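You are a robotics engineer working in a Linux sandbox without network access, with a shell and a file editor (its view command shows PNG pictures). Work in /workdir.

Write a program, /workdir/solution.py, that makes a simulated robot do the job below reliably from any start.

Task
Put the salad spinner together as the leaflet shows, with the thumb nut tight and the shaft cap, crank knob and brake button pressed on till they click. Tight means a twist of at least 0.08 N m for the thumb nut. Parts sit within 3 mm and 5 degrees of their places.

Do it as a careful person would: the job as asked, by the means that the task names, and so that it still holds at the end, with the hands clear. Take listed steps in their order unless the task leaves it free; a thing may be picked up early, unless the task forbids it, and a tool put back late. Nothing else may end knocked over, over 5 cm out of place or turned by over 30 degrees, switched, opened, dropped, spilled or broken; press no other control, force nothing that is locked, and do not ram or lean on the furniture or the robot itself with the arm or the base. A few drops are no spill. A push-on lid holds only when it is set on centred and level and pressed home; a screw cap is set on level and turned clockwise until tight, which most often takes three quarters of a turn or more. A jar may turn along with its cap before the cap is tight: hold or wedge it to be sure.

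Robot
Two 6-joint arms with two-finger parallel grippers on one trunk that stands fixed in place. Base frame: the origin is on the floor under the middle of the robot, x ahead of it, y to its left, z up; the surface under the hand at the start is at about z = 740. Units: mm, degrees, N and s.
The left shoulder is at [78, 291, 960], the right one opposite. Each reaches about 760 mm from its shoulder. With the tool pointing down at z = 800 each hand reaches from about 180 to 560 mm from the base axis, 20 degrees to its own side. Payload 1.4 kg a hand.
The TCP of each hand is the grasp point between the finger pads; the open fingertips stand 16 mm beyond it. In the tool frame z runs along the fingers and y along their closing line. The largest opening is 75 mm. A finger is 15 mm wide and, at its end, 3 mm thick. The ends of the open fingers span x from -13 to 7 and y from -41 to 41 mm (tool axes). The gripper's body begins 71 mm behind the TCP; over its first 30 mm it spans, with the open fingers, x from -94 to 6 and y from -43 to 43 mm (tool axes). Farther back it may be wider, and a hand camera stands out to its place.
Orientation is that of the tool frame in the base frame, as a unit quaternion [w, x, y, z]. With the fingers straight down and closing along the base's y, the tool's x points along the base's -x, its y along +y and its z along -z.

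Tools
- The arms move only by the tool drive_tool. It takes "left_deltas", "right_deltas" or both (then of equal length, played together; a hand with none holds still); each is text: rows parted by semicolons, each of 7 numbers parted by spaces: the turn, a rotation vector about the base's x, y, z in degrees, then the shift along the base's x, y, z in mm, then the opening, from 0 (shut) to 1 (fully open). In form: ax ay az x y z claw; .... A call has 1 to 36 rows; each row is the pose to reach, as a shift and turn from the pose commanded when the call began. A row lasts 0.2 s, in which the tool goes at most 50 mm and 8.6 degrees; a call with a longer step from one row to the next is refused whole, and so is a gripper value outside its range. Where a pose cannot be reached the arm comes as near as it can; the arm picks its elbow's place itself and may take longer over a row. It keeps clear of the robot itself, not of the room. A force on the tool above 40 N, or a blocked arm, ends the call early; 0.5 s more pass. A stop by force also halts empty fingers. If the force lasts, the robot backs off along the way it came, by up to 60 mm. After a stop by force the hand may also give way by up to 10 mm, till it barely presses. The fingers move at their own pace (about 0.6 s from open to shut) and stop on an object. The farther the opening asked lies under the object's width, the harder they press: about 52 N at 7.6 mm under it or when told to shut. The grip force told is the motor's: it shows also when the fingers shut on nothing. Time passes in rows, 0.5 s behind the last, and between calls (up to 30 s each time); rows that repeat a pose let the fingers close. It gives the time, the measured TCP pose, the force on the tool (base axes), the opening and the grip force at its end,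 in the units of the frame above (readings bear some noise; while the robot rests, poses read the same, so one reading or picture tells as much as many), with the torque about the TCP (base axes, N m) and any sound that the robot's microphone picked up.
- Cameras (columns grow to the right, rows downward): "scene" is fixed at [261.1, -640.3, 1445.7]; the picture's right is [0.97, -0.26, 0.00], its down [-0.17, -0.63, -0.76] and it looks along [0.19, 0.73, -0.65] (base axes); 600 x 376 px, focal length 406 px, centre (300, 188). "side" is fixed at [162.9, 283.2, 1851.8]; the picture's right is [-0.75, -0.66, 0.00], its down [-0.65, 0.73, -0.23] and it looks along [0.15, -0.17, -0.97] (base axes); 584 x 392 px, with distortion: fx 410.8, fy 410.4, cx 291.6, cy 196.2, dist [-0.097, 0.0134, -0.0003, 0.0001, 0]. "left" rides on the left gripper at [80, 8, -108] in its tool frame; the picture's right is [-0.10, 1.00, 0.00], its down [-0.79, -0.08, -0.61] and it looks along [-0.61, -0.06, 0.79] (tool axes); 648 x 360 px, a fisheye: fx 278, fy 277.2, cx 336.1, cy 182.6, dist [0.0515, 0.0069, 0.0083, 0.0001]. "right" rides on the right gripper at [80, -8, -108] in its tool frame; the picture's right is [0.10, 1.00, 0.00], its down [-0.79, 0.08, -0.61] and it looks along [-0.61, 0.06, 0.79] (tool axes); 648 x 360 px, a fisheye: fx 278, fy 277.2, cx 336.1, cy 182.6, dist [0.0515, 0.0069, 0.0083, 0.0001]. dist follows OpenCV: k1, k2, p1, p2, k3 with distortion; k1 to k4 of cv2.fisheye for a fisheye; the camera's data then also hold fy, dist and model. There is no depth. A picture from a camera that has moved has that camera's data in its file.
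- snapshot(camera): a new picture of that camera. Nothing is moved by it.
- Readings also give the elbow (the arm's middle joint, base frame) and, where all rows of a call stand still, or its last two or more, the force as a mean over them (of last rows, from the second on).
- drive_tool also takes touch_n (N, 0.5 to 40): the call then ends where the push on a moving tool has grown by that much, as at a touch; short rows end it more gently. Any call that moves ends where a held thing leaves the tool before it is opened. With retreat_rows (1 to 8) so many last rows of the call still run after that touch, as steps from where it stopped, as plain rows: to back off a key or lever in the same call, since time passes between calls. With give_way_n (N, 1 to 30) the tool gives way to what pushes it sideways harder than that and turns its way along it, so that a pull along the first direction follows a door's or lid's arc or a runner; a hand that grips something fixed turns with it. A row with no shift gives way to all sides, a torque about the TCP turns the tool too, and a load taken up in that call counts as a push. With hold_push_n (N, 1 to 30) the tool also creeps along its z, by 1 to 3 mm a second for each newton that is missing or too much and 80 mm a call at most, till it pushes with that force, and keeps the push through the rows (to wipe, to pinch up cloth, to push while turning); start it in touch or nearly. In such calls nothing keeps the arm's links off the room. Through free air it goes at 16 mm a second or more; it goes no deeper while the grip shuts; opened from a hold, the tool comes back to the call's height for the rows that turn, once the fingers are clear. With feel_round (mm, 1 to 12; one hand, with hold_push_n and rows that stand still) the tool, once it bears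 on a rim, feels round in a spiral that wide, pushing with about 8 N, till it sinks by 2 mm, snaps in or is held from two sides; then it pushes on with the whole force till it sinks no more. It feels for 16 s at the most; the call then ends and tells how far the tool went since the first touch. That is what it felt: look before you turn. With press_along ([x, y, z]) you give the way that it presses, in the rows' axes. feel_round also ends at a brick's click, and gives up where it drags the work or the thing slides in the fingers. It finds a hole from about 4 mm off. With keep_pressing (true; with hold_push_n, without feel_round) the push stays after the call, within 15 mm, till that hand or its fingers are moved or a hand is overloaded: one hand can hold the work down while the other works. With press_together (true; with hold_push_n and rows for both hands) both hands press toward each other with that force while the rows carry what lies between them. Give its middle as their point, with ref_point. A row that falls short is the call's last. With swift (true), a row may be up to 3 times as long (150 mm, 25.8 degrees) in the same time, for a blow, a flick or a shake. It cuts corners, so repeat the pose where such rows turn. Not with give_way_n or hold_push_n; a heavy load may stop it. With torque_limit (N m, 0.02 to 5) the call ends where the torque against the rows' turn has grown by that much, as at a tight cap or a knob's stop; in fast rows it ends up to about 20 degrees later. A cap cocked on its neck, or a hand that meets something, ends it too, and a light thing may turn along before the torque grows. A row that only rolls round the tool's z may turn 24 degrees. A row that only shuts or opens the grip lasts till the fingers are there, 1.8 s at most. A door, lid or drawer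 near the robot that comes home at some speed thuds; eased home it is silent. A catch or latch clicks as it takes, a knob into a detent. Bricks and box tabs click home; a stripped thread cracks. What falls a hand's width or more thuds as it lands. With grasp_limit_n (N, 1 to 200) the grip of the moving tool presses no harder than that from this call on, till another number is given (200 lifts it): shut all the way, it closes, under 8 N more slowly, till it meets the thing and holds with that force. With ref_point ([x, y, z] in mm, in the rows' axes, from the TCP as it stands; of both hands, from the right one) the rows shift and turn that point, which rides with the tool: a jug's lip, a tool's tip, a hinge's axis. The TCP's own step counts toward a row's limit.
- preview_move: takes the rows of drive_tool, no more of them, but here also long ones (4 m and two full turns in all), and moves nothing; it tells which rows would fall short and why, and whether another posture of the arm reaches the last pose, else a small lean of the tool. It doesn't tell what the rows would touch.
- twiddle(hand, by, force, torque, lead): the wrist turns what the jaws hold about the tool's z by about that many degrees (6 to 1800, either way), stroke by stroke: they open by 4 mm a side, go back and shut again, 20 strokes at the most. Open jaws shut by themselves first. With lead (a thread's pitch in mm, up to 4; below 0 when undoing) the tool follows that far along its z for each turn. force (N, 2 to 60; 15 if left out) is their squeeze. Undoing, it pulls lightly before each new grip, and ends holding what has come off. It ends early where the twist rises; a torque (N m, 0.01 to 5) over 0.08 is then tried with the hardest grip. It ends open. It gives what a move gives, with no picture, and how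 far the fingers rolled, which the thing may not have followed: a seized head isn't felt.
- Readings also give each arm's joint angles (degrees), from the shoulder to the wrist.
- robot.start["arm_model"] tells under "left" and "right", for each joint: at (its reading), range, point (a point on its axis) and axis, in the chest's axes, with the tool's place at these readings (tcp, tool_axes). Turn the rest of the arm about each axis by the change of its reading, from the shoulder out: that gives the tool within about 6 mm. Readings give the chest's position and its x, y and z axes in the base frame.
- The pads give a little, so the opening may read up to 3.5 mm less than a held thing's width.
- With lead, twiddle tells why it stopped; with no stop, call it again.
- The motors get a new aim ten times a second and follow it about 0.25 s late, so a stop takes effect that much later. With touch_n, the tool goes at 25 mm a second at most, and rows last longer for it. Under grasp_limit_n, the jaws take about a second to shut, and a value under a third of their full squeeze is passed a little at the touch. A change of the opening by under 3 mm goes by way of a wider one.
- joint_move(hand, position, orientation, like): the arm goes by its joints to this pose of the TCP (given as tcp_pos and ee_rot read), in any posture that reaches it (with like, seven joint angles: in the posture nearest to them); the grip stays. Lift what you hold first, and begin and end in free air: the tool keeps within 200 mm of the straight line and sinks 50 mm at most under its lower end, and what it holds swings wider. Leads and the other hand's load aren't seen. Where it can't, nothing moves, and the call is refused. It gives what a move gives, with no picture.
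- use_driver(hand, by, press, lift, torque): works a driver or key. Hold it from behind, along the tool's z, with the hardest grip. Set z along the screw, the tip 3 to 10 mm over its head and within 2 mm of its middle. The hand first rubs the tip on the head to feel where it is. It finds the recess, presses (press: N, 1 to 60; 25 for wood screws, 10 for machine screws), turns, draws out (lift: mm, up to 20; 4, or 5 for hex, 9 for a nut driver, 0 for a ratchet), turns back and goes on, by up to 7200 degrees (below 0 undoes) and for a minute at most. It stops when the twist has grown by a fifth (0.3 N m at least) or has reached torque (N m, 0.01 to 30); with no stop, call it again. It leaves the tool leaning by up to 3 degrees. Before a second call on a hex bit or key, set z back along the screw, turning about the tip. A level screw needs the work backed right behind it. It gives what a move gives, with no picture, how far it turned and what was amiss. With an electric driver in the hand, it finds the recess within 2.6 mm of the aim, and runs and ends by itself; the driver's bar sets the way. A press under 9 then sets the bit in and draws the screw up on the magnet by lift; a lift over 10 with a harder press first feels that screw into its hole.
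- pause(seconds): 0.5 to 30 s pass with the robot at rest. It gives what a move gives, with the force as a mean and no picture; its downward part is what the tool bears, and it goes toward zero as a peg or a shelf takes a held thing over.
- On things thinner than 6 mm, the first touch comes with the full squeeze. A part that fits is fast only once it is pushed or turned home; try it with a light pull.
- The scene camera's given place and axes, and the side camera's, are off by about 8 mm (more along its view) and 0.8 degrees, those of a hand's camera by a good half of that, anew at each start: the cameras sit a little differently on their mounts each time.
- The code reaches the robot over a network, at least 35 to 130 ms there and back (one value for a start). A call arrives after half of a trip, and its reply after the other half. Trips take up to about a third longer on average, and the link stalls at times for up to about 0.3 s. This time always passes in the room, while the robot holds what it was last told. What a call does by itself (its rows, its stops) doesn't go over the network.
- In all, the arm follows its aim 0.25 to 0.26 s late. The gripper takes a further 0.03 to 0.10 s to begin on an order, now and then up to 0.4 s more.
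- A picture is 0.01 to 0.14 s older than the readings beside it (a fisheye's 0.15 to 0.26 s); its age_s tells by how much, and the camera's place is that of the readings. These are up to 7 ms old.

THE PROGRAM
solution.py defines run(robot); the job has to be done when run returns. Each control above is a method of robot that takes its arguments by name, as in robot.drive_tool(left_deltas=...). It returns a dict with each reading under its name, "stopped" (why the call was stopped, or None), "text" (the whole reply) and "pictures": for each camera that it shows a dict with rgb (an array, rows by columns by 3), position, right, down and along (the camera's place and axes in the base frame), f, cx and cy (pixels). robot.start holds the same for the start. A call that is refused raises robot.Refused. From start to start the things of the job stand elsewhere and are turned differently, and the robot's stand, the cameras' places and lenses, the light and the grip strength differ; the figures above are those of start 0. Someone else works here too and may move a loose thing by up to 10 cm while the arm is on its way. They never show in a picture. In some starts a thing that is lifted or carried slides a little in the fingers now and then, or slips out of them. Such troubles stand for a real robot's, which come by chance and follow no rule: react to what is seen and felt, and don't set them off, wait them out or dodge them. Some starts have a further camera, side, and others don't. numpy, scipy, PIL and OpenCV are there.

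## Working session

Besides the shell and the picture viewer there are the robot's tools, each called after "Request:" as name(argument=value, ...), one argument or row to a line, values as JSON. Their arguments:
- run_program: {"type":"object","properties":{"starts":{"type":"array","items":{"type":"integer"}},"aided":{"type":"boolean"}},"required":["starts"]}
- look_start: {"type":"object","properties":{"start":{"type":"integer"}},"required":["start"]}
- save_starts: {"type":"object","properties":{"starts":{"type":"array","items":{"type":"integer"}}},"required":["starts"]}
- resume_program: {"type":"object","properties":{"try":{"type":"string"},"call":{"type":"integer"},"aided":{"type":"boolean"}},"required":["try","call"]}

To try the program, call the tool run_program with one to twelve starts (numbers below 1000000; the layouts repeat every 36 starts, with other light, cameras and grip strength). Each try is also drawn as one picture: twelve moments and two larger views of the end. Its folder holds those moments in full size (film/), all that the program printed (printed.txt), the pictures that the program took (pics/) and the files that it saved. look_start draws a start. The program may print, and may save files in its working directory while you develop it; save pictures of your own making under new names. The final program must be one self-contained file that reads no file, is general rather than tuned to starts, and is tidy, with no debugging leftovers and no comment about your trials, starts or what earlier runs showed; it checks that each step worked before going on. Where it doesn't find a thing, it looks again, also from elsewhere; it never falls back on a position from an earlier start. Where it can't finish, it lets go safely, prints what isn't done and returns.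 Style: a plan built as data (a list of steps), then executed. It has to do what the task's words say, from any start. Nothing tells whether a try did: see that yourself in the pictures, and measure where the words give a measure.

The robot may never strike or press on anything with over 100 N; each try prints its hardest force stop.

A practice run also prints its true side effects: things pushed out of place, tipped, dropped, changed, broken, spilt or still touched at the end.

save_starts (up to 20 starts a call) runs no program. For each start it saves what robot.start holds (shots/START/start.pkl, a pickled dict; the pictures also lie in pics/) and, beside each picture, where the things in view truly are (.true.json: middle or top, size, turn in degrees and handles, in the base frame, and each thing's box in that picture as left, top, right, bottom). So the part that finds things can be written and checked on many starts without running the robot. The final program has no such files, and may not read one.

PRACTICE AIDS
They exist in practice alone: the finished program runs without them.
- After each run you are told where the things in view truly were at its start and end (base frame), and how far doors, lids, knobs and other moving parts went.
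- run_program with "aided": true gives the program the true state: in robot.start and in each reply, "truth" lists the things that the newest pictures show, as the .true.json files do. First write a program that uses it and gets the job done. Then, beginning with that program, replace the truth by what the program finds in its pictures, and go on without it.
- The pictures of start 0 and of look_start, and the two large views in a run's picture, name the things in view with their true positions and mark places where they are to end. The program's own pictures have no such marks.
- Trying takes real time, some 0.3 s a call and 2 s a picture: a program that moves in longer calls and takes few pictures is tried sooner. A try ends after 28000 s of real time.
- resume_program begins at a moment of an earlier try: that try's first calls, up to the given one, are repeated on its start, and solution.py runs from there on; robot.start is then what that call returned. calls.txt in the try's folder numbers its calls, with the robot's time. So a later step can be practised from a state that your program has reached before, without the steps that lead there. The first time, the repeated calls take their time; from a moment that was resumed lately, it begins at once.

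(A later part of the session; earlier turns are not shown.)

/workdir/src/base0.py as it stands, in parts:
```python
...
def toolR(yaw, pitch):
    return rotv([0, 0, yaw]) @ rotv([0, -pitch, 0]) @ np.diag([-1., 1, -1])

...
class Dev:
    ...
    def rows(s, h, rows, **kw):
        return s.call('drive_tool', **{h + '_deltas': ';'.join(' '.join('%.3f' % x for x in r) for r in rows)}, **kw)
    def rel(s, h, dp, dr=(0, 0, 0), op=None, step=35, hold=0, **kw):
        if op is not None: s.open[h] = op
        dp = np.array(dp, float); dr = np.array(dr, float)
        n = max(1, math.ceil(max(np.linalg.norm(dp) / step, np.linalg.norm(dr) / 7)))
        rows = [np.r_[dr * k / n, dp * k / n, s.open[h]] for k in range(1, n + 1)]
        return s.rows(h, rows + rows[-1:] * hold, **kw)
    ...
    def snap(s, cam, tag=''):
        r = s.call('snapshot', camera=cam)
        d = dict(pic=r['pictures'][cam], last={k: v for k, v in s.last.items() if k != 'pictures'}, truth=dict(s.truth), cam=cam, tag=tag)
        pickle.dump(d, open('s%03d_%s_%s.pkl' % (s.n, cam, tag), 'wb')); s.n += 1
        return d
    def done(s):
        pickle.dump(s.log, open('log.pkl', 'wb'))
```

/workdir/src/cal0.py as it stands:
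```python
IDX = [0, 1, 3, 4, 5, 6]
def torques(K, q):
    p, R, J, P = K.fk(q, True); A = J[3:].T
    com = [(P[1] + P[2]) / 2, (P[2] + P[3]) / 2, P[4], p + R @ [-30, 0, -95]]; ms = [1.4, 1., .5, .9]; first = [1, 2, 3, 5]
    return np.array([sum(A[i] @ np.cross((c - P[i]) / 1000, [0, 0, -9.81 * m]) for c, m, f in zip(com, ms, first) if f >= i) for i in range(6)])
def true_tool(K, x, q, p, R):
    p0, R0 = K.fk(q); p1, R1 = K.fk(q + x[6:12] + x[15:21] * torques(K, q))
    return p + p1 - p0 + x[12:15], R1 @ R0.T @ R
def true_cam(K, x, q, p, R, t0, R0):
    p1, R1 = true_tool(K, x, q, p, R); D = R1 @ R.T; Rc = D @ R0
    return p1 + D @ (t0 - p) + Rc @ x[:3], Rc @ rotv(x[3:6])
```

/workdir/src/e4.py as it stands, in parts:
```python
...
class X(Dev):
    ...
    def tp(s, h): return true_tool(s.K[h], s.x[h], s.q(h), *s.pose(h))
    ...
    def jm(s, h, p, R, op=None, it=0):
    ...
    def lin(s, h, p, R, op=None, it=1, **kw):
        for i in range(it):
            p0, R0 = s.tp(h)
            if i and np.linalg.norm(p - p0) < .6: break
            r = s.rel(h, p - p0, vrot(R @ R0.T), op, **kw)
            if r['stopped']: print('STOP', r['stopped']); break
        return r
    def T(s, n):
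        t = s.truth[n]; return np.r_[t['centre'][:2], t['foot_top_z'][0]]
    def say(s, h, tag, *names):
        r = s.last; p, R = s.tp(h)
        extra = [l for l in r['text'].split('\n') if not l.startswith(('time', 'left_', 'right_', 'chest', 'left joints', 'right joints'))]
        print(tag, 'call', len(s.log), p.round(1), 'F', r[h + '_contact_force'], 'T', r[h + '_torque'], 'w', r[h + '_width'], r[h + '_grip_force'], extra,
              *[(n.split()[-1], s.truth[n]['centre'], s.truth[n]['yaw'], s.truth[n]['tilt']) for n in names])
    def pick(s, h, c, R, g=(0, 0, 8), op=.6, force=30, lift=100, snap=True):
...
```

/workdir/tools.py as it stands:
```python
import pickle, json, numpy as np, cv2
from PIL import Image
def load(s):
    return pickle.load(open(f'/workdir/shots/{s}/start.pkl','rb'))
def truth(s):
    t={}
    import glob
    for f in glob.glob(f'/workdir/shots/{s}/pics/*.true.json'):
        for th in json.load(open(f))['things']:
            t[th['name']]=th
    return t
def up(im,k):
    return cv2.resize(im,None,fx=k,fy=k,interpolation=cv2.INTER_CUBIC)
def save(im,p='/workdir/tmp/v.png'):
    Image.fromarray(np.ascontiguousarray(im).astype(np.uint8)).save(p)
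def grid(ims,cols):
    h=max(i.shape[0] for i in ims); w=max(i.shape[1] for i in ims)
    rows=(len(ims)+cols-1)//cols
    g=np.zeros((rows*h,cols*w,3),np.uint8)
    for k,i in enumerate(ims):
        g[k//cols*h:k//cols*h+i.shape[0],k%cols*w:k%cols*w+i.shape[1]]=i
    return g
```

View /workdir/tmp/v.png

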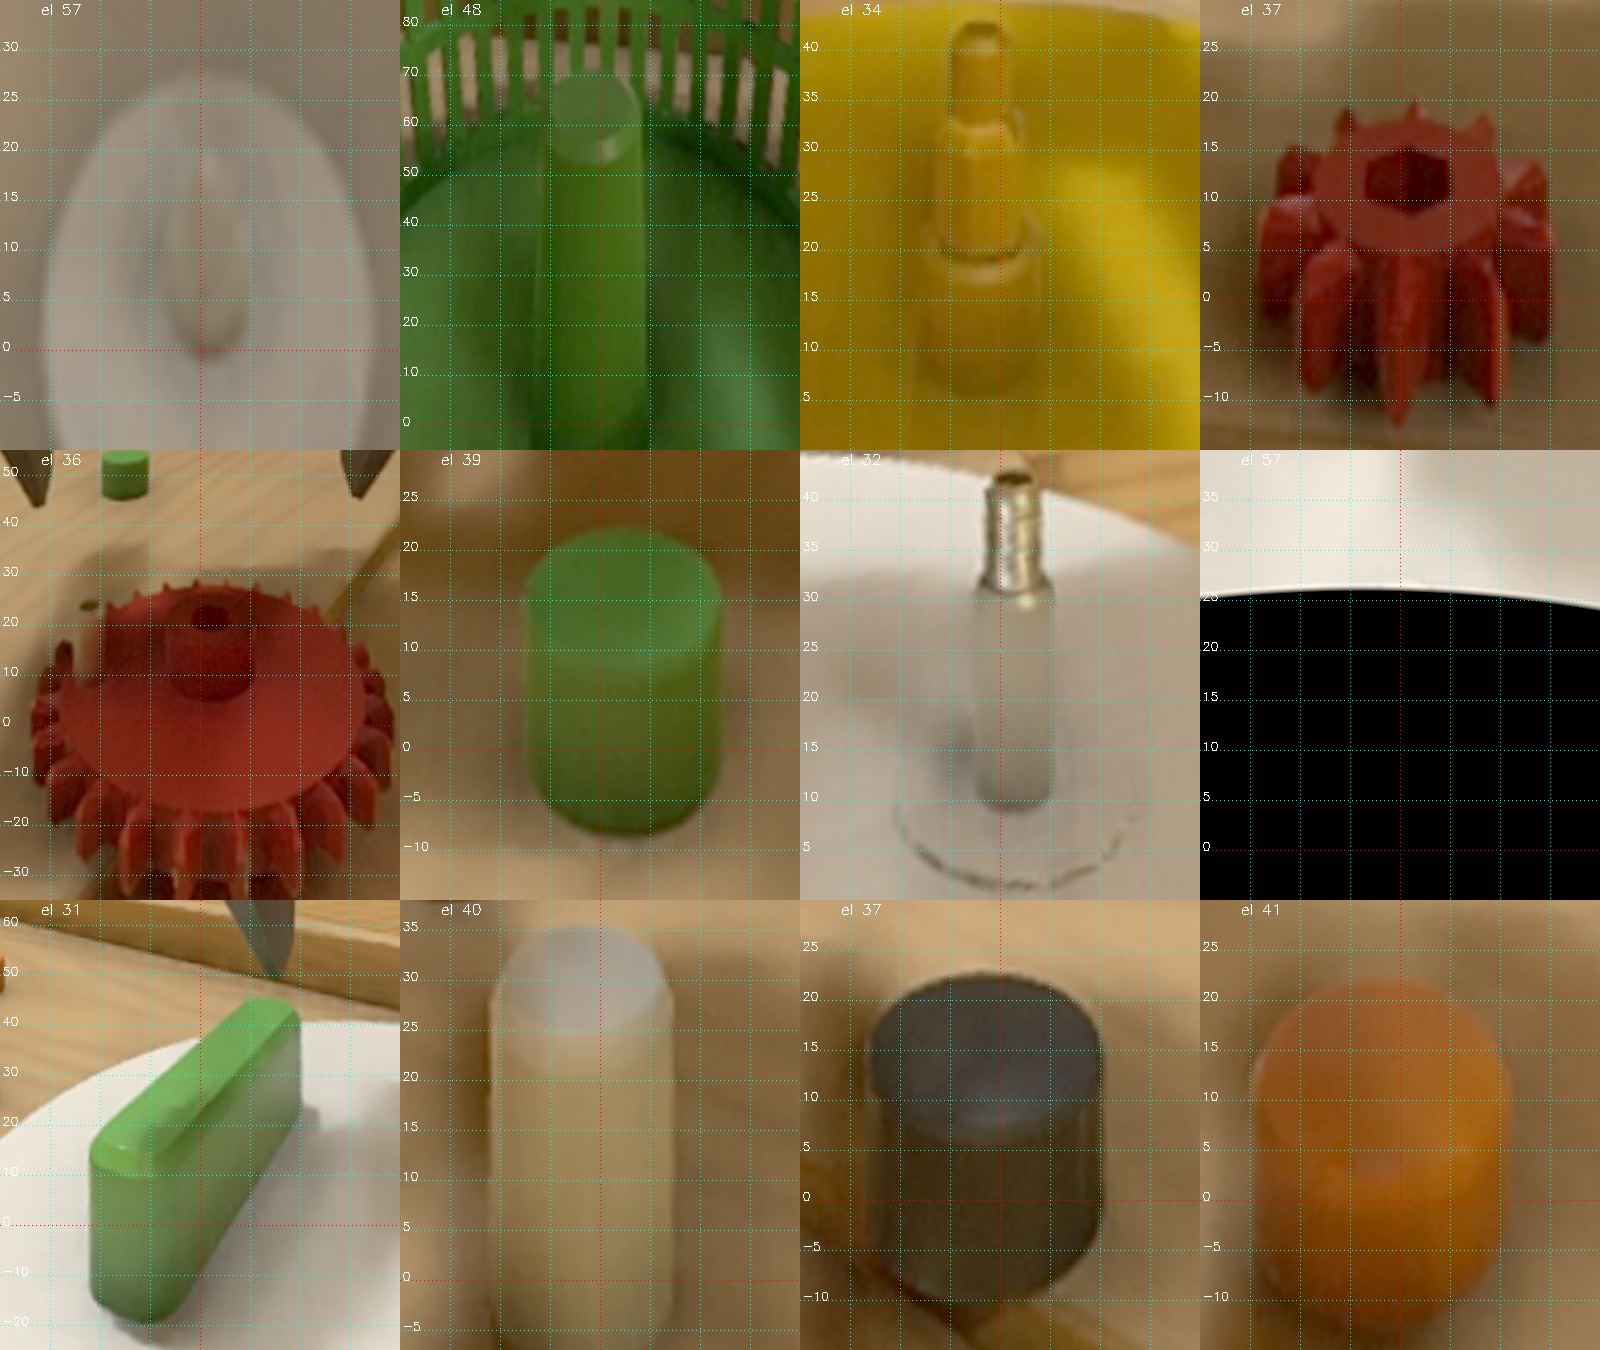

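```bash
cd /workdir
cat > src/e6.py <<'E'
def run(robot):
    D = X(robot); L, R = 'left', 'right'
    B = np.array([492, 162, 752.])
    D.jm(R, [330, -60, 790.], toolR(70, 35))
    def see(tag): D.snap('side', tag)
    def put(h, name, c, Rt, g, over=25, touch=6):
        p = c - Rt @ np.array(g, float); p0, R0 = D.tp(h)
        D.lin(h, np.r_[p0[:2], max(p0[2], p[2] + 95 if name == 'spinner basket' else p[2] + 45)], R0)
        D.jm(h, np.r_[p[:2], D.tp(h)[0][2]], Rt, it=2); D.snap(R, 'under'); D.snap(h, 'above'); D.say(h, 'above', name)
        D.lin(h, p + [0, 0, over], Rt, it=4); D.snap(h, 'over'); D.say(h, 'over', name)
        D.rel(h, [0, 0, -over - 6], step=4, touch_n=touch); D.say(h, 'down', name)
        D.snap(h, 'down')
        D.rel(h, [0, 0, 0], op=.5); D.say(h, 'open', name)
        D.rel(h, [0, 0, 70]); D.snap(h, 'after'); D.say(h, 'after', name)
    g = (0, 0, 3)
    D.pick(L, D.T('spinner basket') + [0, 0, 50], toolR(8, 10), g, force=40, lift=110); D.say(L, 'lifted', 'spinner basket')
    put(L, 'spinner basket', B + [0, 0, 8.4 + 50], toolR(-18, 10), g)
    g = (0, 0, 0)
    D.pick(L, D.T('drive disc') + [0, 0, 29], toolR(39, 10), g, force=40, lift=130); D.say(L, 'lifted', 'drive disc')
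    put(L, 'drive disc', B + [0, 0, 77.5 + 29], toolR(-18, 10), g, over=15)
    D.done()
E
cat src/base0.py src/cal0.py src/e4.py src/e6.py > solution.py
```

```text
(no output)
```

Request:
run_program(
  starts=[0],
  aided=true,
)

```text
start 0: the program ran to its end; ended at 56 s after 53 calls; force stops 0; side effects: none; picture: runs/008_start0/film.png
truly, at the start (base frame, mm): spinner basket middle [507.0, 367.0, 790.0], turned -90.0 degrees; drive disc middle [327.0, 518.0, 773.0], turned -177.0 degrees; spinner lid middle [482.0, -200.0, 773.0], turned -83.0 degrees; small gear middle [296.0, 314.0, 758.0], turned 37.0 degrees; crank wheel middle [285.0, 71.0, 764.0], turned 42.0 degrees; shaft cap middle [381.0, -3.0, 760.0], turned 55.0 degrees; thumb nut middle [287.0, -163.0, 760.0], turned 10.0 degrees; crank knob middle [477.0, -69.0, 768.0], turned 129.0 degrees; brake button middle [526.0, -7.0, 759.0], turned -41.0 degrees; spinner bowl middle [492.0, 162.0, 799.0], turned -90.0 degrees; spinner board middle [447.0, 162.0, 759.0], turned -90.0 degrees
truly, at the end (base frame, mm): spinner basket middle [492.0, 161.0, 798.0], turned -116.0 degrees; drive disc middle [492.0, 162.0, 850.0], turned 127.0 degrees; spinner lid middle [482.0, -200.0, 773.0], turned -83.0 degrees; small gear middle [296.0, 314.0, 758.0], turned 37.0 degrees; crank wheel middle [285.0, 71.0, 764.0], turned 42.0 degrees; shaft cap middle [381.0, -3.0, 760.0], turned 55.0 degrees; thumb nut middle [287.0, -163.0, 760.0], turned 10.0 degrees; crank knob middle [477.0, -69.0, 768.0], turned 129.0 degrees; brake button middle [526.0, -7.0, 759.0], turned -41.0 degrees; spinner bowl middle [492.0, 162.0, 799.0], turned -90.0 degrees; spinner board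 middle [447.0, 162.0, 759.0], turned -90.0 degrees; spinner leaflet middle [785.0, 289.0, 873.0], turned -77.0 degrees
shut call 9 [504.6 368.5 803.4] F [-4.4, 0.0, 0.2] T [0.02, 0.06, 0.0] w 20.1 35.6 []
lifted call 11 [503.5 368.2 905.1] F [-4.9, -1.2, -2.6] T [0.02, -0.03, -0.01] w 20.1 35.5 [] ('basket', [504.0, 367.0, 892.0], -90.0, 1)
above call 17 [492.1 162.  911.7] F [4.3, -0.4, -0.5] T [0.01, 0.06, 0.0] w 20.1 35.7 [] ('basket', [493.0, 162.0, 897.0], -116.0, 0)
over call 22 [492.1 160.8 836.8] F [-0.4, 0.1, -0.7] T [0.02, 0.03, 0.0] w 20.1 35.8 [] ('basket', [492.0, 161.0, 823.0], -116.0, 0)
down call 23 [491.1 161.2 811.9] F [3.0, 0.9, 0.5] T [0.02, 0.09, -0.02] w 20.1 35.8 ["stopped in row 8 (left hand): the force on the tool changed by as much as was asked; the commanded pose now lies on the row's line, as far along as the tool got"] ('basket', [492.0, 161.0, 798.0], -116.0, 0)
open call 25 [491.6 161.5 811.9] F [-0.3, 0.9, -0.1] T [0.02, 0.02, 0.01] w 38.1 0.1 [] ('basket', [492.0, 161.0, 798.0], -116.0, 0)
after call 27 [492.8 162.1 878. ] F [-5.0, 1.2, -0.2] T [-0.03, -0.04, 0.01] w 38.1 0.2 [] ('basket', [492.0, 161.0, 798.0], -116.0, 0)
shut call 36 [327.3 519.1 779.9] F [-0.7, -0.5, 0.1] T [0.01, 0.02, -0.03] w 10.7 36.3 []
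lifted call 38 [327.2 518.1 908.2] F [-1.1, 0.5, -1.5] T [0.02, 0.0, 0.01] w 10.7 36.3 [] ('disc', [327.0, 517.0, 901.0], -177.0, 1)
above call 43 [491.7 162.2 908.2] F [-2.2, 1.0, -0.2] T [0.02, 0.01, 0.01] w 10.7 36.2 [] ('disc', [491.0, 163.0, 903.0], 126.0, 0)
over call 48 [491.6 163.3 871.3] F [6.0, -1.2, -0.7] T [0.05, -0.02, 0.06] w 10.7 36.3 [] ('disc', [489.0, 163.0, 864.0], 127.0, 0)
down call 49 [492.2 161.5 855.4] F [0.8, -0.2, 1.4] T [0.01, 0.07, 0.0] w 10.7 36.1 [] ('disc', [491.0, 162.0, 850.0], 127.0, 0)
open call 51 [492.1 161.2 855.4] F [1.5, 0.0, -0.4] T [0.03, 0.0, -0.01] w 37.8 0.1 [] ('disc', [492.0, 162.0, 850.0], 127.0, 0)
after call 53 [491.3 162.9 919.3] F [-4.1, 2.2, -0.2] T [0.02, -0.03, 0.03] w 37.8 0.0 [] ('disc', [492.0, 162.0, 850.0], 127.0, 0)
```

```bash
cd /workdir; cat > tmp/show.py <<'E'
import sys,glob,os
from tools import *
run=sys.argv[1] if len(sys.argv)>1 and sys.argv[1]!='-' else sorted(glob.glob('runs/*'))[-1]
F=sorted(glob.glob(run+'/s[0-9]*.pkl')); sel=[F[int(i)] for i in sys.argv[2].split(',')] if len(sys.argv)>2 and sys.argv[2]!='-' else F
crop=[int(x) for x in sys.argv[3].split(',')] if len(sys.argv)>3 else [100,0,560,300]; k=float(sys.argv[4]) if len(sys.argv)>4 else 1
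ims=[]
for f in sel:
    im=pickle.load(open(f,'rb'))['pic']['rgb'][crop[1]:crop[3],crop[0]:crop[2]]; im=(255*(up(im,k)/255.)**.8).astype(np.uint8)
    cv2.putText(im,os.path.basename(f)[1:-4],(4,14),0,.5,(0,255,255)); ims.append(im)
save(grid(ims,max(1,min(len(ims),1900//ims[0].shape[1]))))
E
python3 tmp/show.py - 0,1,2,3,4,5,6,7,8,9,12,13
```

```text
(no output)
```

View /workdir/tmp/v.png

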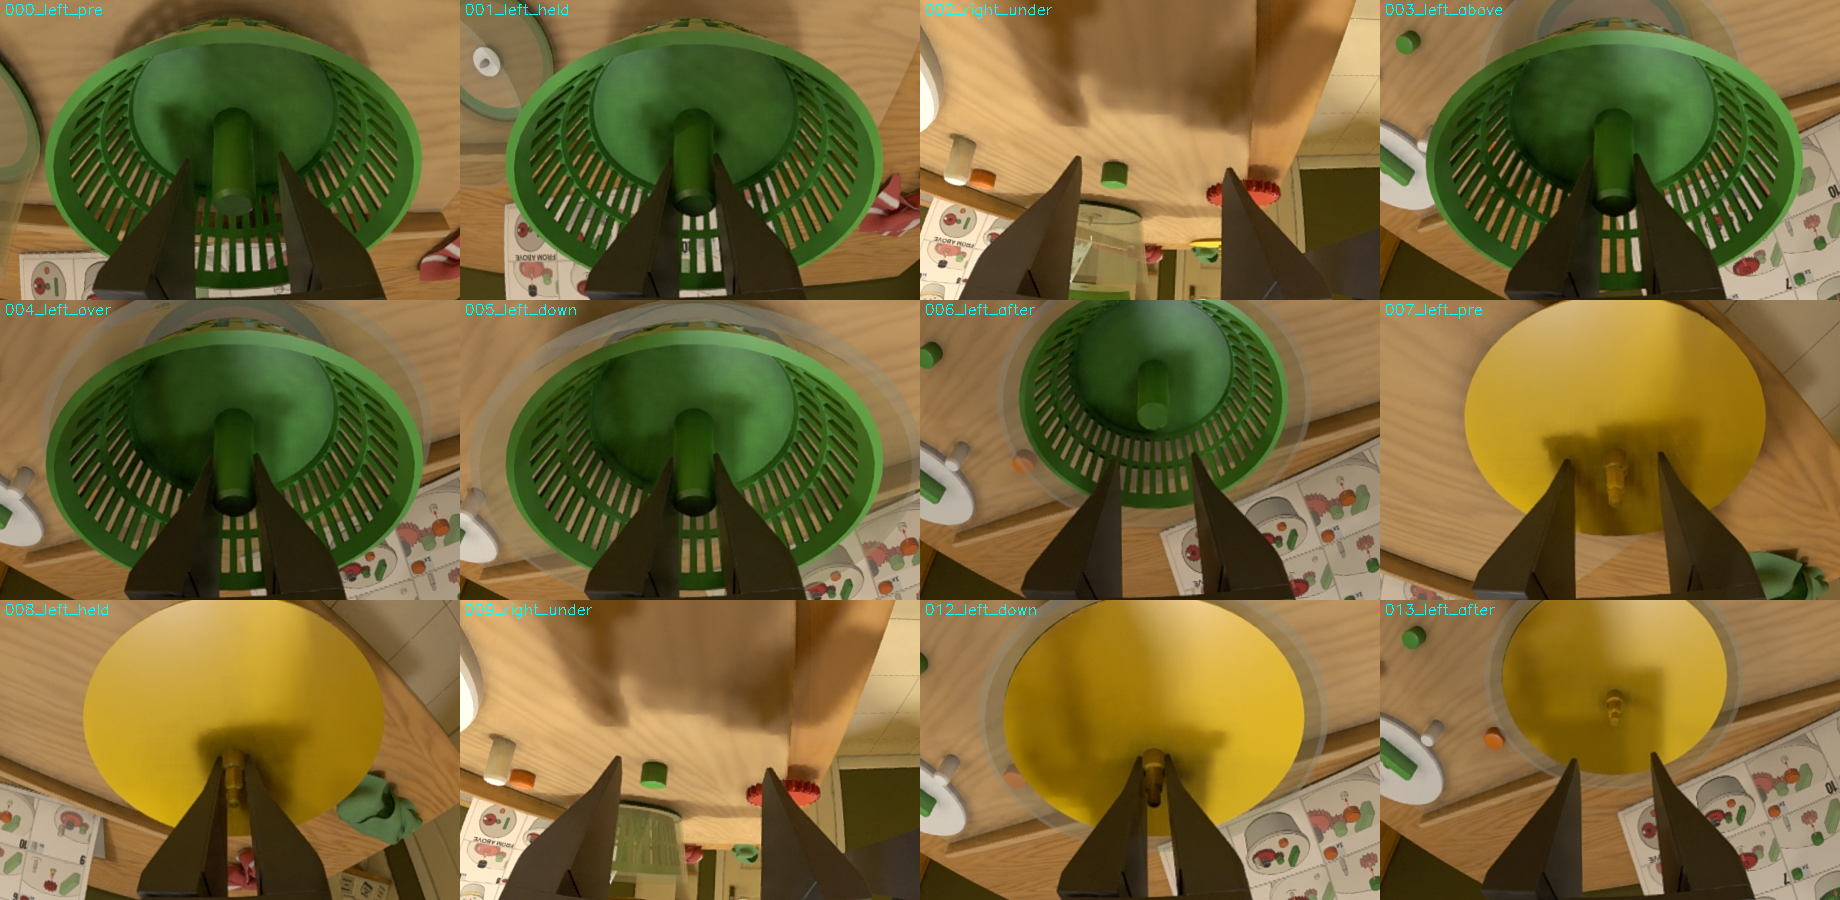

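```bash
cd /workdir; tail -2 runs/008_start0/calls.txt; cat >> src/e4.py <<'E'
    def put(s, h, name, c, Rt, g, over=25, touch=6, clear=45, other=None, release=.5, extra=6):
        p = c - Rt @ np.array(g, float); p0, R0 = s.tp(h)
        s.lin(h, np.r_[p0[:2], max(p0[2], p[2] + clear)], R0)
        s.jm(h, np.r_[p[:2], p[2] + clear], Rt, it=2)
        s.lin(h, p + [0, 0, over], Rt, it=4); s.snap(h, 'over'); s.say(h, 'over', name)
        if other: s.snap(other, 'other')
        s.rel(h, [0, 0, -over - extra], step=3, touch_n=touch); s.say(h, 'down', name)
        s.snap(h, 'down')
        if release:
            s.rel(h, [0, 0, 0], op=release); s.say(h, 'open', name)
            s.rel(h, [0, 0, 50]); s.snap(h, 'after'); s.say(h, 'after', name)
def ev(a): return np.array([math.cos(math.radians(a)), math.sin(math.radians(a)), 0])
E
cat > src/e7.py <<'E'
def run(robot):
    D = X(robot); L, R = 'left', 'right'
    B = np.array([492, 162, 752.]); D.snap('side')
    D.jm(L, [330, 330, 930.], toolR(-40, 35))
    g = (0, 0, 6); lid = D.T('spinner lid')
    D.pick(R, lid + ev(97) * 48 - ev(7) * 8 + [0, 0, 23], toolR(7, 42), g, force=50, lift=130); D.say(R, 'lifted', 'spinner lid')
    y = 75
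    D.put(R, 'spinner lid', B + ev(y + 90) * 48 - ev(y) * 8 + [0, 0, 87 + 23], toolR(y, 42), g, over=28, other=L)
    D.jm(R, [330, -200, 930.], toolR(40, 30))
    g = (0, 0, 9)
    D.pick(L, D.T('small gear') + [0, 0, 7], toolR(3, 10), g, force=20, lift=130); D.say(L, 'lifted', 'small gear')
    D.put(L, 'small gear', B + [0, 0, 98.5 + 7], toolR(-18, 10), g, over=25, release=0)
    D.say(L, 'x', 'drive disc')
    D.done()
E
cat src/base0.py src/cal0.py src/e4.py src/e7.py > solution.py
```

```text
52 55.4 s drive_tool
53 55.5 s snapshot
```

Request:
resume_program(
  try="runs/008_start0",
  call=53,
  aided=true,
)

```text
start 0: the program ran to its end; ended at 109 s after 46 calls; force stops 0; side effects: sp pinion is still touched; picture: runs/009_start0/film.png
truly, at the start (base frame, mm): spinner basket middle [507.0, 367.0, 790.0], turned -90.0 degrees; drive disc middle [327.0, 518.0, 773.0], turned -177.0 degrees; spinner lid middle [482.0, -200.0, 773.0], turned -83.0 degrees; small gear middle [296.0, 314.0, 758.0], turned 37.0 degrees; crank wheel middle [285.0, 71.0, 764.0], turned 42.0 degrees; shaft cap middle [381.0, -3.0, 760.0], turned 55.0 degrees; thumb nut middle [287.0, -163.0, 760.0], turned 10.0 degrees; crank knob middle [477.0, -69.0, 768.0], turned 129.0 degrees; brake button middle [526.0, -7.0, 759.0], turned -41.0 degrees; spinner bowl middle [492.0, 162.0, 799.0], turned -90.0 degrees; spinner board middle [447.0, 162.0, 759.0], turned -90.0 degrees
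truly, at the end (base frame, mm): spinner basket middle [492.0, 161.0, 798.0], turned -116.0 degrees; drive disc middle [491.0, 162.0, 850.0], turned 127.0 degrees; spinner lid middle [491.0, 162.0, 860.0], turned -15.0 degrees; small gear middle [491.0, 162.0, 858.0], turned 17.0 degrees; crank wheel middle [285.0, 71.0, 764.0], turned 42.0 degrees; shaft cap middle [381.0, -3.0, 760.0], turned 55.0 degrees; thumb nut middle [287.0, -163.0, 760.0], turned 10.0 degrees; crank knob middle [477.0, -69.0, 768.0], turned 129.0 degrees; brake button middle [526.0, -7.0, 759.0], turned -41.0 degrees; spinner bowl middle [492.0, 162.0, 799.0], turned -90.0 degrees; spinner board middle [447.0, 162.0, 759.0], turned -90.0 degrees; spinner leaflet middle [785.0, 289.0, 873.0], turned -77.0 degrees
shut call 9 [ 464.3 -154.5  779.8] F [-0.1, 0.4, -0.3] T [-0.02, -0.11, -0.04] w 15.5 51.8 []
lifted call 11 [ 458.2 -156.6  899.8] F [-0.8, 0.2, -1.5] T [0.03, 0.01, -0.02] w 15.5 52.1 [] ('lid', [475.0, -200.0, 892.0], -83.0, 2)
over call 18 [442.2 162.5 894.8] F [-0.2, -0.6, -1.9] T [-0.02, 0.07, 0.03] w 15.5 52.4 [] ('lid', [488.0, 161.0, 886.0], -15.0, 0)
down call 20 [443.8 164.7 869.1] F [-3.8, -4.5, 0.1] T [-0.02, 0.08, 0.05] w 15.5 52.1 ["stopped in row 12 (right hand): the force on the tool changed by as much as was asked; the commanded pose now lies on the row's line, as far along as the tool got"] ('lid', [491.0, 162.0, 862.0], -15.0, 1)
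open call 22 [444.7 164.7 870.7] F [-0.4, -0.8, -0.5] T [-0.02, 0.03, -0.02] w 37.3 0.1 [] ('lid', [491.0, 162.0, 860.0], -15.0, 0)
after call 24 [444.4 164.8 914.1] F [-2.1, -3.1, -1.6] T [0.01, -0.03, 0.01] w 37.3 0.1 [] ('lid', [491.0, 162.0, 860.0], -15.0, 0)
shut call 33 [295.2 314.1 768.9] F [-0.9, -0.1, 5.9] T [0.0, 0.09, 0.01] w 27.5 20.4 []
lifted call 35 [293.  313.3 891. ] F [-0.4, -0.1, -0.7] T [-0.03, -0.03, -0.01] w 27.5 20.0 [] ('gear', [294.0, 314.0, 880.0], 38.0, 1)
over call 44 [491.1 162.3 892.4] F [1.1, 0.1, 0.5] T [-0.01, 0.02, 0.03] w 27.5 19.8 [] ('gear', [491.0, 161.0, 882.0], 17.0, 1)
down call 45 [490.9 162.2 867.4] F [-0.4, -0.3, 1.7] T [0.03, 0.03, -0.01] w 27.5 20.4 [] ('gear', [491.0, 162.0, 858.0], 17.0, 0)
x call 46 [490.9 162.2 867.4] F [-0.4, -0.3, 1.7] T [0.03, 0.03, -0.01] w 27.5 20.4 [] ('disc', [491.0, 162.0, 850.0], 127.0, 0)
```

```bash
cd /workdir; python3 tmp/show.py - 1,2,3,4,5,6,7,8,9,10
```

```text
(no output)
```

View /workdir/tmp/v.png

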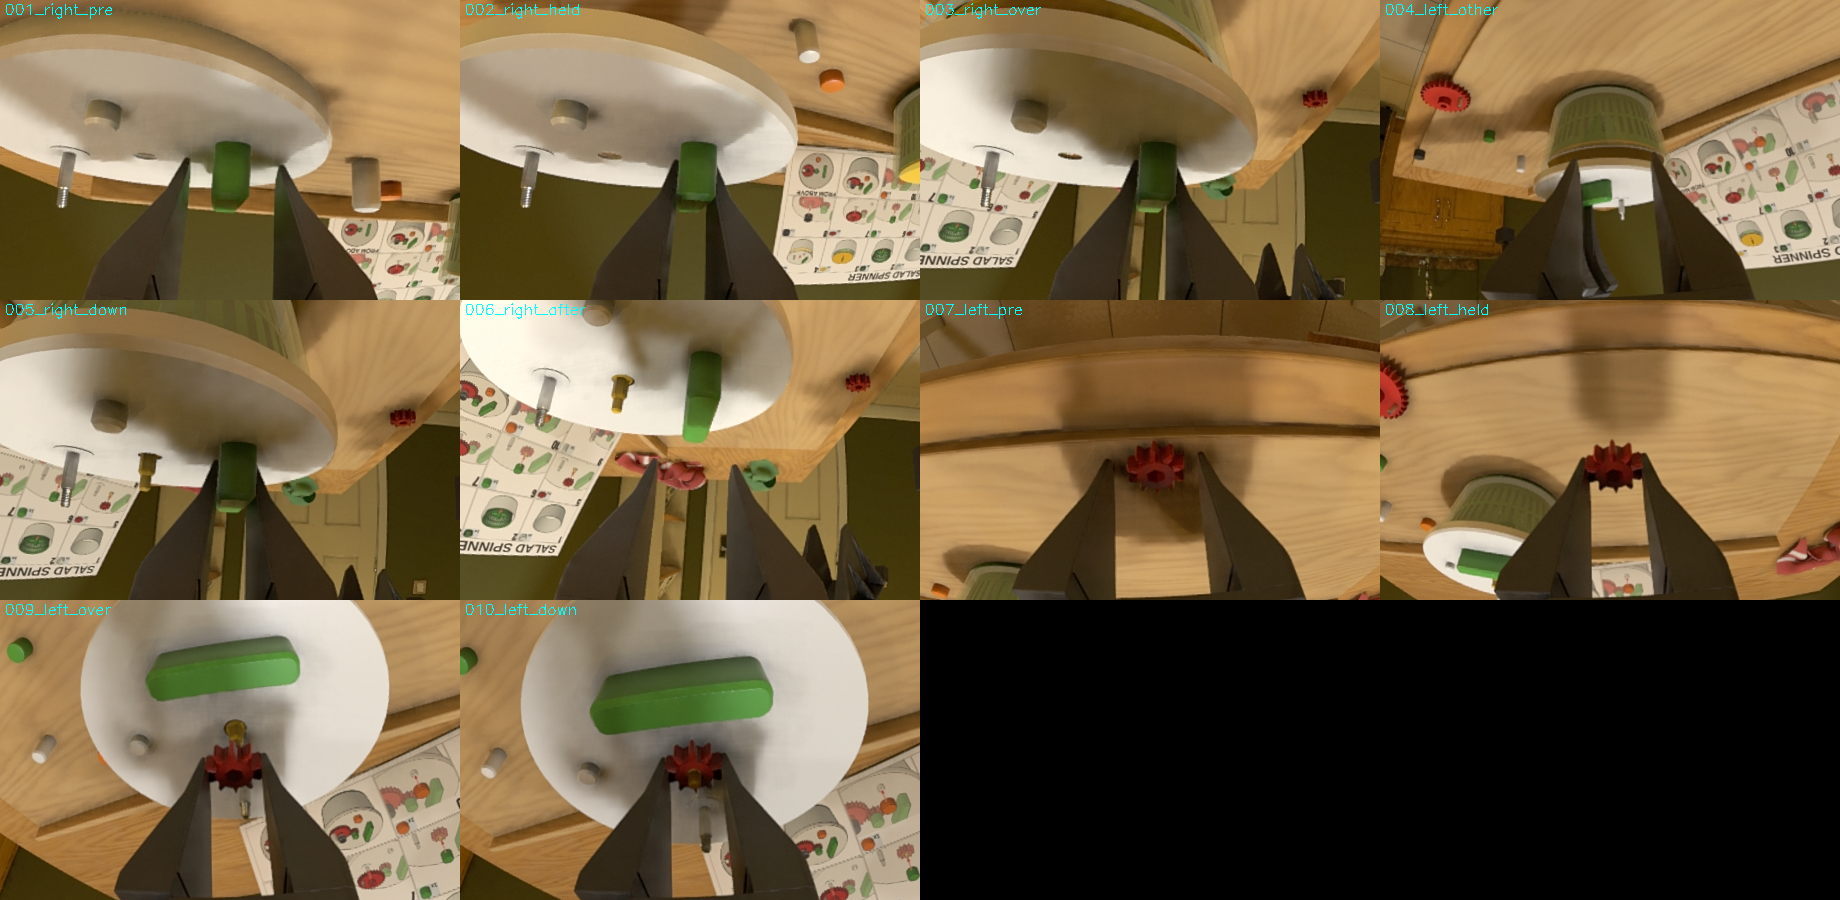

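```bash
cd /workdir; tail -1 runs/009_start0/calls.txt; cat > src/e8.py <<'E'
def run(robot):
    D = X(robot); L, R = 'left', 'right'
    B = np.array([492, 162, 752.]); D.snap('side'); N = ('small gear', 'drive disc', 'spinner basket')
    def say(t):
        p, _ = D.tp(L); r = D.last
        print(t, p.round(1), r['left_contact_force'], r['left_torque'][2], bool(r['stopped']), *[(D.truth[n]['centre'][2], D.truth[n]['yaw']) for n in N], 'rel', (D.truth[N[0]]['yaw'] - D.truth[N[1]]['yaw'] + 30) % 60 - 30)
    c = D.tp(L)[0] + D.tp(L)[1] @ [0, 0, 9]; g = np.array([0, 0, 9.])
    def at(y, dz, **kw):
        Rt = toolR(y, 10); return D.lin(L, c + [0, 0, dz] - Rt @ g, Rt, **kw)
    for y in (-8, 2, 12, 2, -8, -18):
        at(y, 0); say('twist %d' % y)
    for y in (-28, -38, -48, -58):
        D.rel(L, [0, 0, 17], step=6); say('up')
        at(y, 16, it=3); say('turned')
        D.rel(L, [0, 0, -20], step=3, touch_n=5); say('down')
    D.snap(L); D.done()
E
cat src/base0.py src/cal0.py src/e4.py src/e8.py > solution.py
```

```text
99 108.4 s snapshot
```

Request:
resume_program(
  try="runs/009_start0",
  call=99,
  aided=true,
)

```text
start 0: the program ran to its end; ended at 138 s after 28 calls; force stops 0; side effects: sp pinion is still touched; picture: runs/010_start0/film.png
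truly, at the start (base frame, mm): spinner basket middle [507.0, 367.0, 790.0], turned -90.0 degrees; drive disc middle [327.0, 518.0, 773.0], turned -177.0 degrees; spinner lid middle [482.0, -200.0, 773.0], turned -83.0 degrees; small gear middle [296.0, 314.0, 758.0], turned 37.0 degrees; crank wheel middle [285.0, 71.0, 764.0], turned 42.0 degrees; shaft cap middle [381.0, -3.0, 760.0], turned 55.0 degrees; thumb nut middle [287.0, -163.0, 760.0], turned 10.0 degrees; crank knob middle [477.0, -69.0, 768.0], turned 129.0 degrees; brake button middle [526.0, -7.0, 759.0], turned -41.0 degrees; spinner bowl middle [492.0, 162.0, 799.0], turned -90.0 degrees; spinner board middle [447.0, 162.0, 759.0], turned -90.0 degrees
truly, at the end (base frame, mm): spinner basket middle [492.0, 162.0, 798.0], turned -100.0 degrees; drive disc middle [491.0, 162.0, 850.0], turned 144.0 degrees; spinner lid middle [491.0, 162.0, 860.0], turned -15.0 degrees; small gear middle [491.0, 163.0, 866.0], turned -23.0 degrees; crank wheel middle [285.0, 71.0, 764.0], turned 42.0 degrees; shaft cap middle [381.0, -3.0, 760.0], turned 55.0 degrees; thumb nut middle [287.0, -163.0, 760.0], turned 10.0 degrees; crank knob middle [477.0, -69.0, 768.0], turned 129.0 degrees; brake button middle [526.0, -7.0, 759.0], turned -41.0 degrees; spinner bowl middle [492.0, 162.0, 799.0], turned -90.0 degrees; spinner board middle [447.0, 162.0, 759.0], turned -90.0 degrees; spinner leaflet middle [785.0, 289.0, 873.0], turned -77.0 degrees
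twist -8 [491.2 161.7 866.7] [3.8, -0.9, 3.6] -0.09 False (857.0, 26.0) (850.0, 134.0) (798.0, -111.0) rel 12.0
twist 2 [490.1 161.3 866.2] [-1.2, 0.8, 1.5] -0.05 False (856.0, 37.0) (850.0, 146.0) (798.0, -101.0) rel 11.0
twist 12 [491.2 161.1 866.8] [1.7, 0.7, 2.8] -0.07 False (856.0, 46.0) (850.0, 155.0) (798.0, -92.0) rel 11.0
twist 2 [491.3 162.1 867. ] [3.7, -2.1, 2.0] 0.07 False (856.0, 38.0) (850.0, 155.0) (798.0, -92.0) rel 3.0
twist -8 [491.4 162.4 867.2] [3.6, -1.7, 1.1] 0.06 False (857.0, 27.0) (850.0, 155.0) (798.0, -92.0) rel -8.0
twist -18 [491.3 162.4 866.8] [0.9, -0.3, 0.2] 0.02 False (856.0, 17.0) (850.0, 146.0) (798.0, -100.0) rel -9.0
up [489.6 162.7 878.5] [-1.1, 1.2, -0.7] 0.0 False (868.0, 17.0) (850.0, 144.0) (798.0, -100.0) rel -7.0
turned [490.8 161.7 886.9] [-1.0, 0.9, -1.2] -0.01 False (876.0, 7.0) (850.0, 144.0) (798.0, -100.0) rel -17.0
down [490.7 161.6 876.3] [1.0, 0.9, 0.5] 0.0 True (866.0, 7.0) (850.0, 144.0) (798.0, -100.0) rel -17.0
up [490.6 161.7 890.4] [-1.2, -0.3, -0.7] 0.03 False (880.0, 7.0) (850.0, 144.0) (798.0, -100.0) rel -17.0
turned [491.5 163.9 881.8] [4.1, -1.2, 0.3] -0.03 False (871.0, -3.0) (850.0, 144.0) (798.0, -100.0) rel -27.0
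down [491.1 162.7 876.4] [-0.1, -0.4, -0.4] 0.01 True (866.0, -3.0) (850.0, 144.0) (798.0, -100.0) rel -27.0
up [490.2 163.5 889.4] [0.7, 0.2, 0.0] 0.02 False (878.0, -3.0) (850.0, 144.0) (798.0, -100.0) rel -27.0
turned [491.2 162.4 883.1] [4.1, -1.8, 0.0] 0.0 False (872.0, -13.0) (850.0, 144.0) (798.0, -100.0) rel 23.0
down [490.6 161.6 876.8] [-0.3, 0.9, 0.0] 0.0 True (866.0, -13.0) (850.0, 144.0) (798.0, -100.0) rel 23.0
up [489.6 162.4 891.7] [-2.7, 0.9, -0.8] -0.02 False (881.0, -13.0) (850.0, 144.0) (798.0, -100.0) rel 23.0
turned [491.4 162.4 883. ] [1.8, -0.8, 0.3] 0.01 False (872.0, -23.0) (850.0, 144.0) (798.0, -100.0) rel 13.0
down [491.  163.1 876.4] [-0.2, -0.5, 0.6] 0.0 True (866.0, -23.0) (850.0, 144.0) (798.0, -100.0) rel 13.0
```

```bash
cd /workdir
tail -1 runs/010_start0/calls.txt; cat > src/e9.py <<'E'
def run(robot):
    D = X(robot); L, R = 'left', 'right'
    B = np.array([492, 162, 752.]); D.snap('side'); N = ('small gear', 'drive disc', 'spinner basket')
    def say(t):
        p, _ = D.tp(L); r = D.last
        print(t, p.round(1), r['left_contact_force'], r['left_torque'][2], r['stopped'], *[(D.truth[n]['centre'][2], D.truth[n]['yaw']) for n in N], 'rel', (D.truth[N[0]]['yaw'] - D.truth[N[1]]['yaw'] + 30) % 60 - 30)
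    D.open[L] = 0
    ref = list(D.tp(L)[1] @ [0, 0, 9])
    for k in range(2):
        D.rows(L, [[0, 0, 4 * i, 0, 0, 0, 0] for i in range(1, 8)], hold_push_n=3, press_along=[0, 0, -1], ref_point=ref); say('press turn')
        ref = list(D.tp(L)[1] @ [0, 0, 9])
    D.rel(L, [0, 0, 0], op=.55); say('open'); D.rel(L, [0, 0, 50])
    D.jm(R, [200, -520, 1000.], toolR(-50, 0))
    g = (0, 0, 9)
    D.pick(L, D.T('shaft cap') + [0, 0, 10], toolR(-43, 15), g, force=40, lift=140, snap=False); D.say(L, 'lifted', 'shaft cap')
    D.put(L, 'shaft cap', B + [0, 0, 110 + 10], toolR(-18, 15), g, over=16, release=0, touch=5)
    for f in (8, 15, 25):
        D.rows(L, [[0] * 7] * 6, hold_push_n=f, press_along=[0, 0, -1]); D.say(L, 'push %d' % f, 'shaft cap')
    D.rel(L, [0, 0, 0], op=.5); D.rel(L, [0, 0, 50]); D.snap(L, 'cap'); D.say(L, 'after', 'shaft cap', 'spinner lid')
    S = np.r_[D.T('spinner lid')[:2], 752] + 45 * ev(D.truth['spinner lid']['yaw'])
    D.pick(L, D.T('crank wheel') + [0, 0, 18], toolR(-45, 20), (0, 0, 11), op=.4, force=40, lift=150); D.say(L, 'lifted', 'crank wheel')
    D.put(L, 'crank wheel', S + [0, 0, 99 + 18], toolR(-18, 20), (0, 0, 11), over=37, release=.4, touch=6, clear=55)
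    D.say(L, 'x', 'small gear', 'spinner lid')
    D.done()
E
cat src/base0.py src/cal0.py src/e4.py src/e9.py > solution.py
```

```text
127 138.3 s snapshot
```

Request:
resume_program(
  try="runs/010_start0",
  call=127,
  aided=true,
)

```text
start 0: the program ran to its end; ended at 204 s after 56 calls; force stops 0; side effects: none; picture: runs/011_start0/film.png
truly, at the start (base frame, mm): spinner basket middle [507.0, 367.0, 790.0], turned -90.0 degrees; drive disc middle [327.0, 518.0, 773.0], turned -177.0 degrees; spinner lid middle [482.0, -200.0, 773.0], turned -83.0 degrees; small gear middle [296.0, 314.0, 758.0], turned 37.0 degrees; crank wheel middle [285.0, 71.0, 764.0], turned 42.0 degrees; shaft cap middle [381.0, -3.0, 760.0], turned 55.0 degrees; thumb nut middle [287.0, -163.0, 760.0], turned 10.0 degrees; crank knob middle [477.0, -69.0, 768.0], turned 129.0 degrees; brake button middle [526.0, -7.0, 759.0], turned -41.0 degrees; spinner bowl middle [492.0, 162.0, 799.0], turned -90.0 degrees; spinner board middle [447.0, 162.0, 759.0], turned -90.0 degrees
truly, at the end (base frame, mm): spinner basket middle [492.0, 162.0, 798.0], turned -97.0 degrees; spinner lid middle [491.0, 161.0, 860.0], turned -15.0 degrees; small gear middle [492.0, 162.0, 856.0], turned 25.0 degrees; crank wheel middle [536.0, 149.0, 863.0], turned 63.0 degrees; shaft cap middle [492.0, 162.0, 871.0], turned 80.0 degrees; thumb nut middle [287.0, -163.0, 760.0], turned 10.0 degrees; crank knob middle [477.0, -69.0, 768.0], turned 129.0 degrees; brake button middle [526.0, -7.0, 759.0], turned -41.0 degrees; spinner bowl middle [492.0, 162.0, 799.0], turned -90.0 degrees; spinner board middle [447.0, 162.0, 759.0], turned -90.0 degrees; spinner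 leaflet middle [785.0, 289.0, 873.0], turned -77.0 degrees
press turn [490.9 161.8 875.4] [1.3, -0.2, 2.8] -0.03 None (866.0, 4.0) (850.0, 144.0) (798.0, -100.0) rel -20.0
press turn [490.3 162.2 867.4] [3.0, -0.3, 3.0] -0.04 None (857.0, 32.0) (850.0, 147.0) (798.0, -98.0) rel 5.0
open [490.6 162.7 867.6] [-0.1, 1.3, 2.2] -0.03 None (856.0, 31.0) (850.0, 147.0) (798.0, -98.0) rel 4.0
shut call 13 [380.5  -2.2 770.4] F [0.8, 0.3, 0.3] T [0.02, -0.02, 0.01] w 18.7 36.2 []
lifted call 14 [380.4  -1.5 907. ] F [-1.9, 2.4, -0.9] T [0.01, 0.01, 0.0] w 18.7 36.3 [] ('cap', [381.0, -2.0, 897.0], 55.0, 0)
over call 23 [490.9 161.6 897.1] F [-4.6, 1.8, -0.9] T [-0.01, -0.02, -0.03] w 18.7 35.8 [] ('cap', [492.0, 162.0, 888.0], 80.0, 0)
down call 24 [491.3 162.9 880.7] F [0.2, 0.2, 1.8] T [0.05, 0.01, 0.0] w 18.7 35.7 [] ('cap', [492.0, 162.0, 872.0], 80.0, 0)
push 8 call 26 [492.6 163.1 880. ] F [-0.6, -0.5, 6.9] T [0.07, 0.11, 0.0] w 18.7 35.9 [] ('cap', [493.0, 161.0, 872.0], 80.0, 1)
push 15 call 27 [492.6 162.9 877.9] F [-1.1, 0.2, 12.0] T [0.13, 0.2, 0.06] w 18.7 36.2 ['heard: snap'] ('cap', [493.0, 161.0, 871.0], 80.0, 1)
push 25 call 28 [493.6 162.3 876.4] F [-3.0, 0.9, 20.0] T [0.11, 0.2, 0.0] w 18.7 36.0 [] ('cap', [494.0, 161.0, 871.0], 80.0, 1)
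after call 31 [489.5 162.9 877. ] F [0.4, 0.2, -0.7] T [0.02, -0.01, -0.01] w 38.0 0.0 [] ('cap', [493.0, 161.0, 871.0], 80.0, 0) ('lid', [492.0, 162.0, 860.0], -15.0, 0)
shut call 40 [283.8  72.9 780.5] F [-1.6, 0.6, 1.1] T [-0.01, -0.02, 0.05] w 16.9 35.8 []
lifted call 42 [281.   76.1 924.8] F [0.7, -0.2, -1.5] T [-0.03, -0.03, -0.01] w 16.9 36.0 [] ('wheel', [282.0, 75.0, 908.0], 42.0, 1)
over call 51 [531.8 151.4 914.7] F [1.5, -0.8, 0.4] T [-0.02, 0.04, 0.02] w 16.9 36.0 [] ('wheel', [533.0, 150.0, 899.0], 69.0, 1)
down call 52 [532.9 151.4 889.2] F [0.3, 1.0, 0.7] T [-0.01, -0.01, 0.0] w 16.9 36.0 ["stopped in row 14 (left hand): the force on the tool changed by as much as was asked; the commanded pose now lies on the row's line, as far along as the tool got"] ('wheel', [535.0, 150.0, 874.0], 69.0, 1)
open call 54 [532.7 151.7 889.4] F [0.9, -0.6, 0.8] T [0.01, -0.01, 0.01] w 29.6 0.0 [] ('wheel', [536.0, 149.0, 863.0], 63.0, 0)
after call 56 [534.1 152.1 940.3] F [-2.3, 0.7, -0.6] T [-0.01, -0.05, 0.01] w 29.6 0.0 [] ('wheel', [536.0, 149.0, 863.0], 63.0, 0)
x call 56 [534.1 152.1 940.3] F [-2.3, 0.7, -0.6] T [-0.01, -0.05, 0.01] w 29.6 0.0 [] ('gear', [492.0, 162.0, 856.0], 25.0, 1) ('lid', [491.0, 161.0, 860.0], -15.0, 0)
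```

```bash
cd /workdir; python3 tmp/show.py - 1,2,3,4,5,6,7,8
```

```text
(no output)
```

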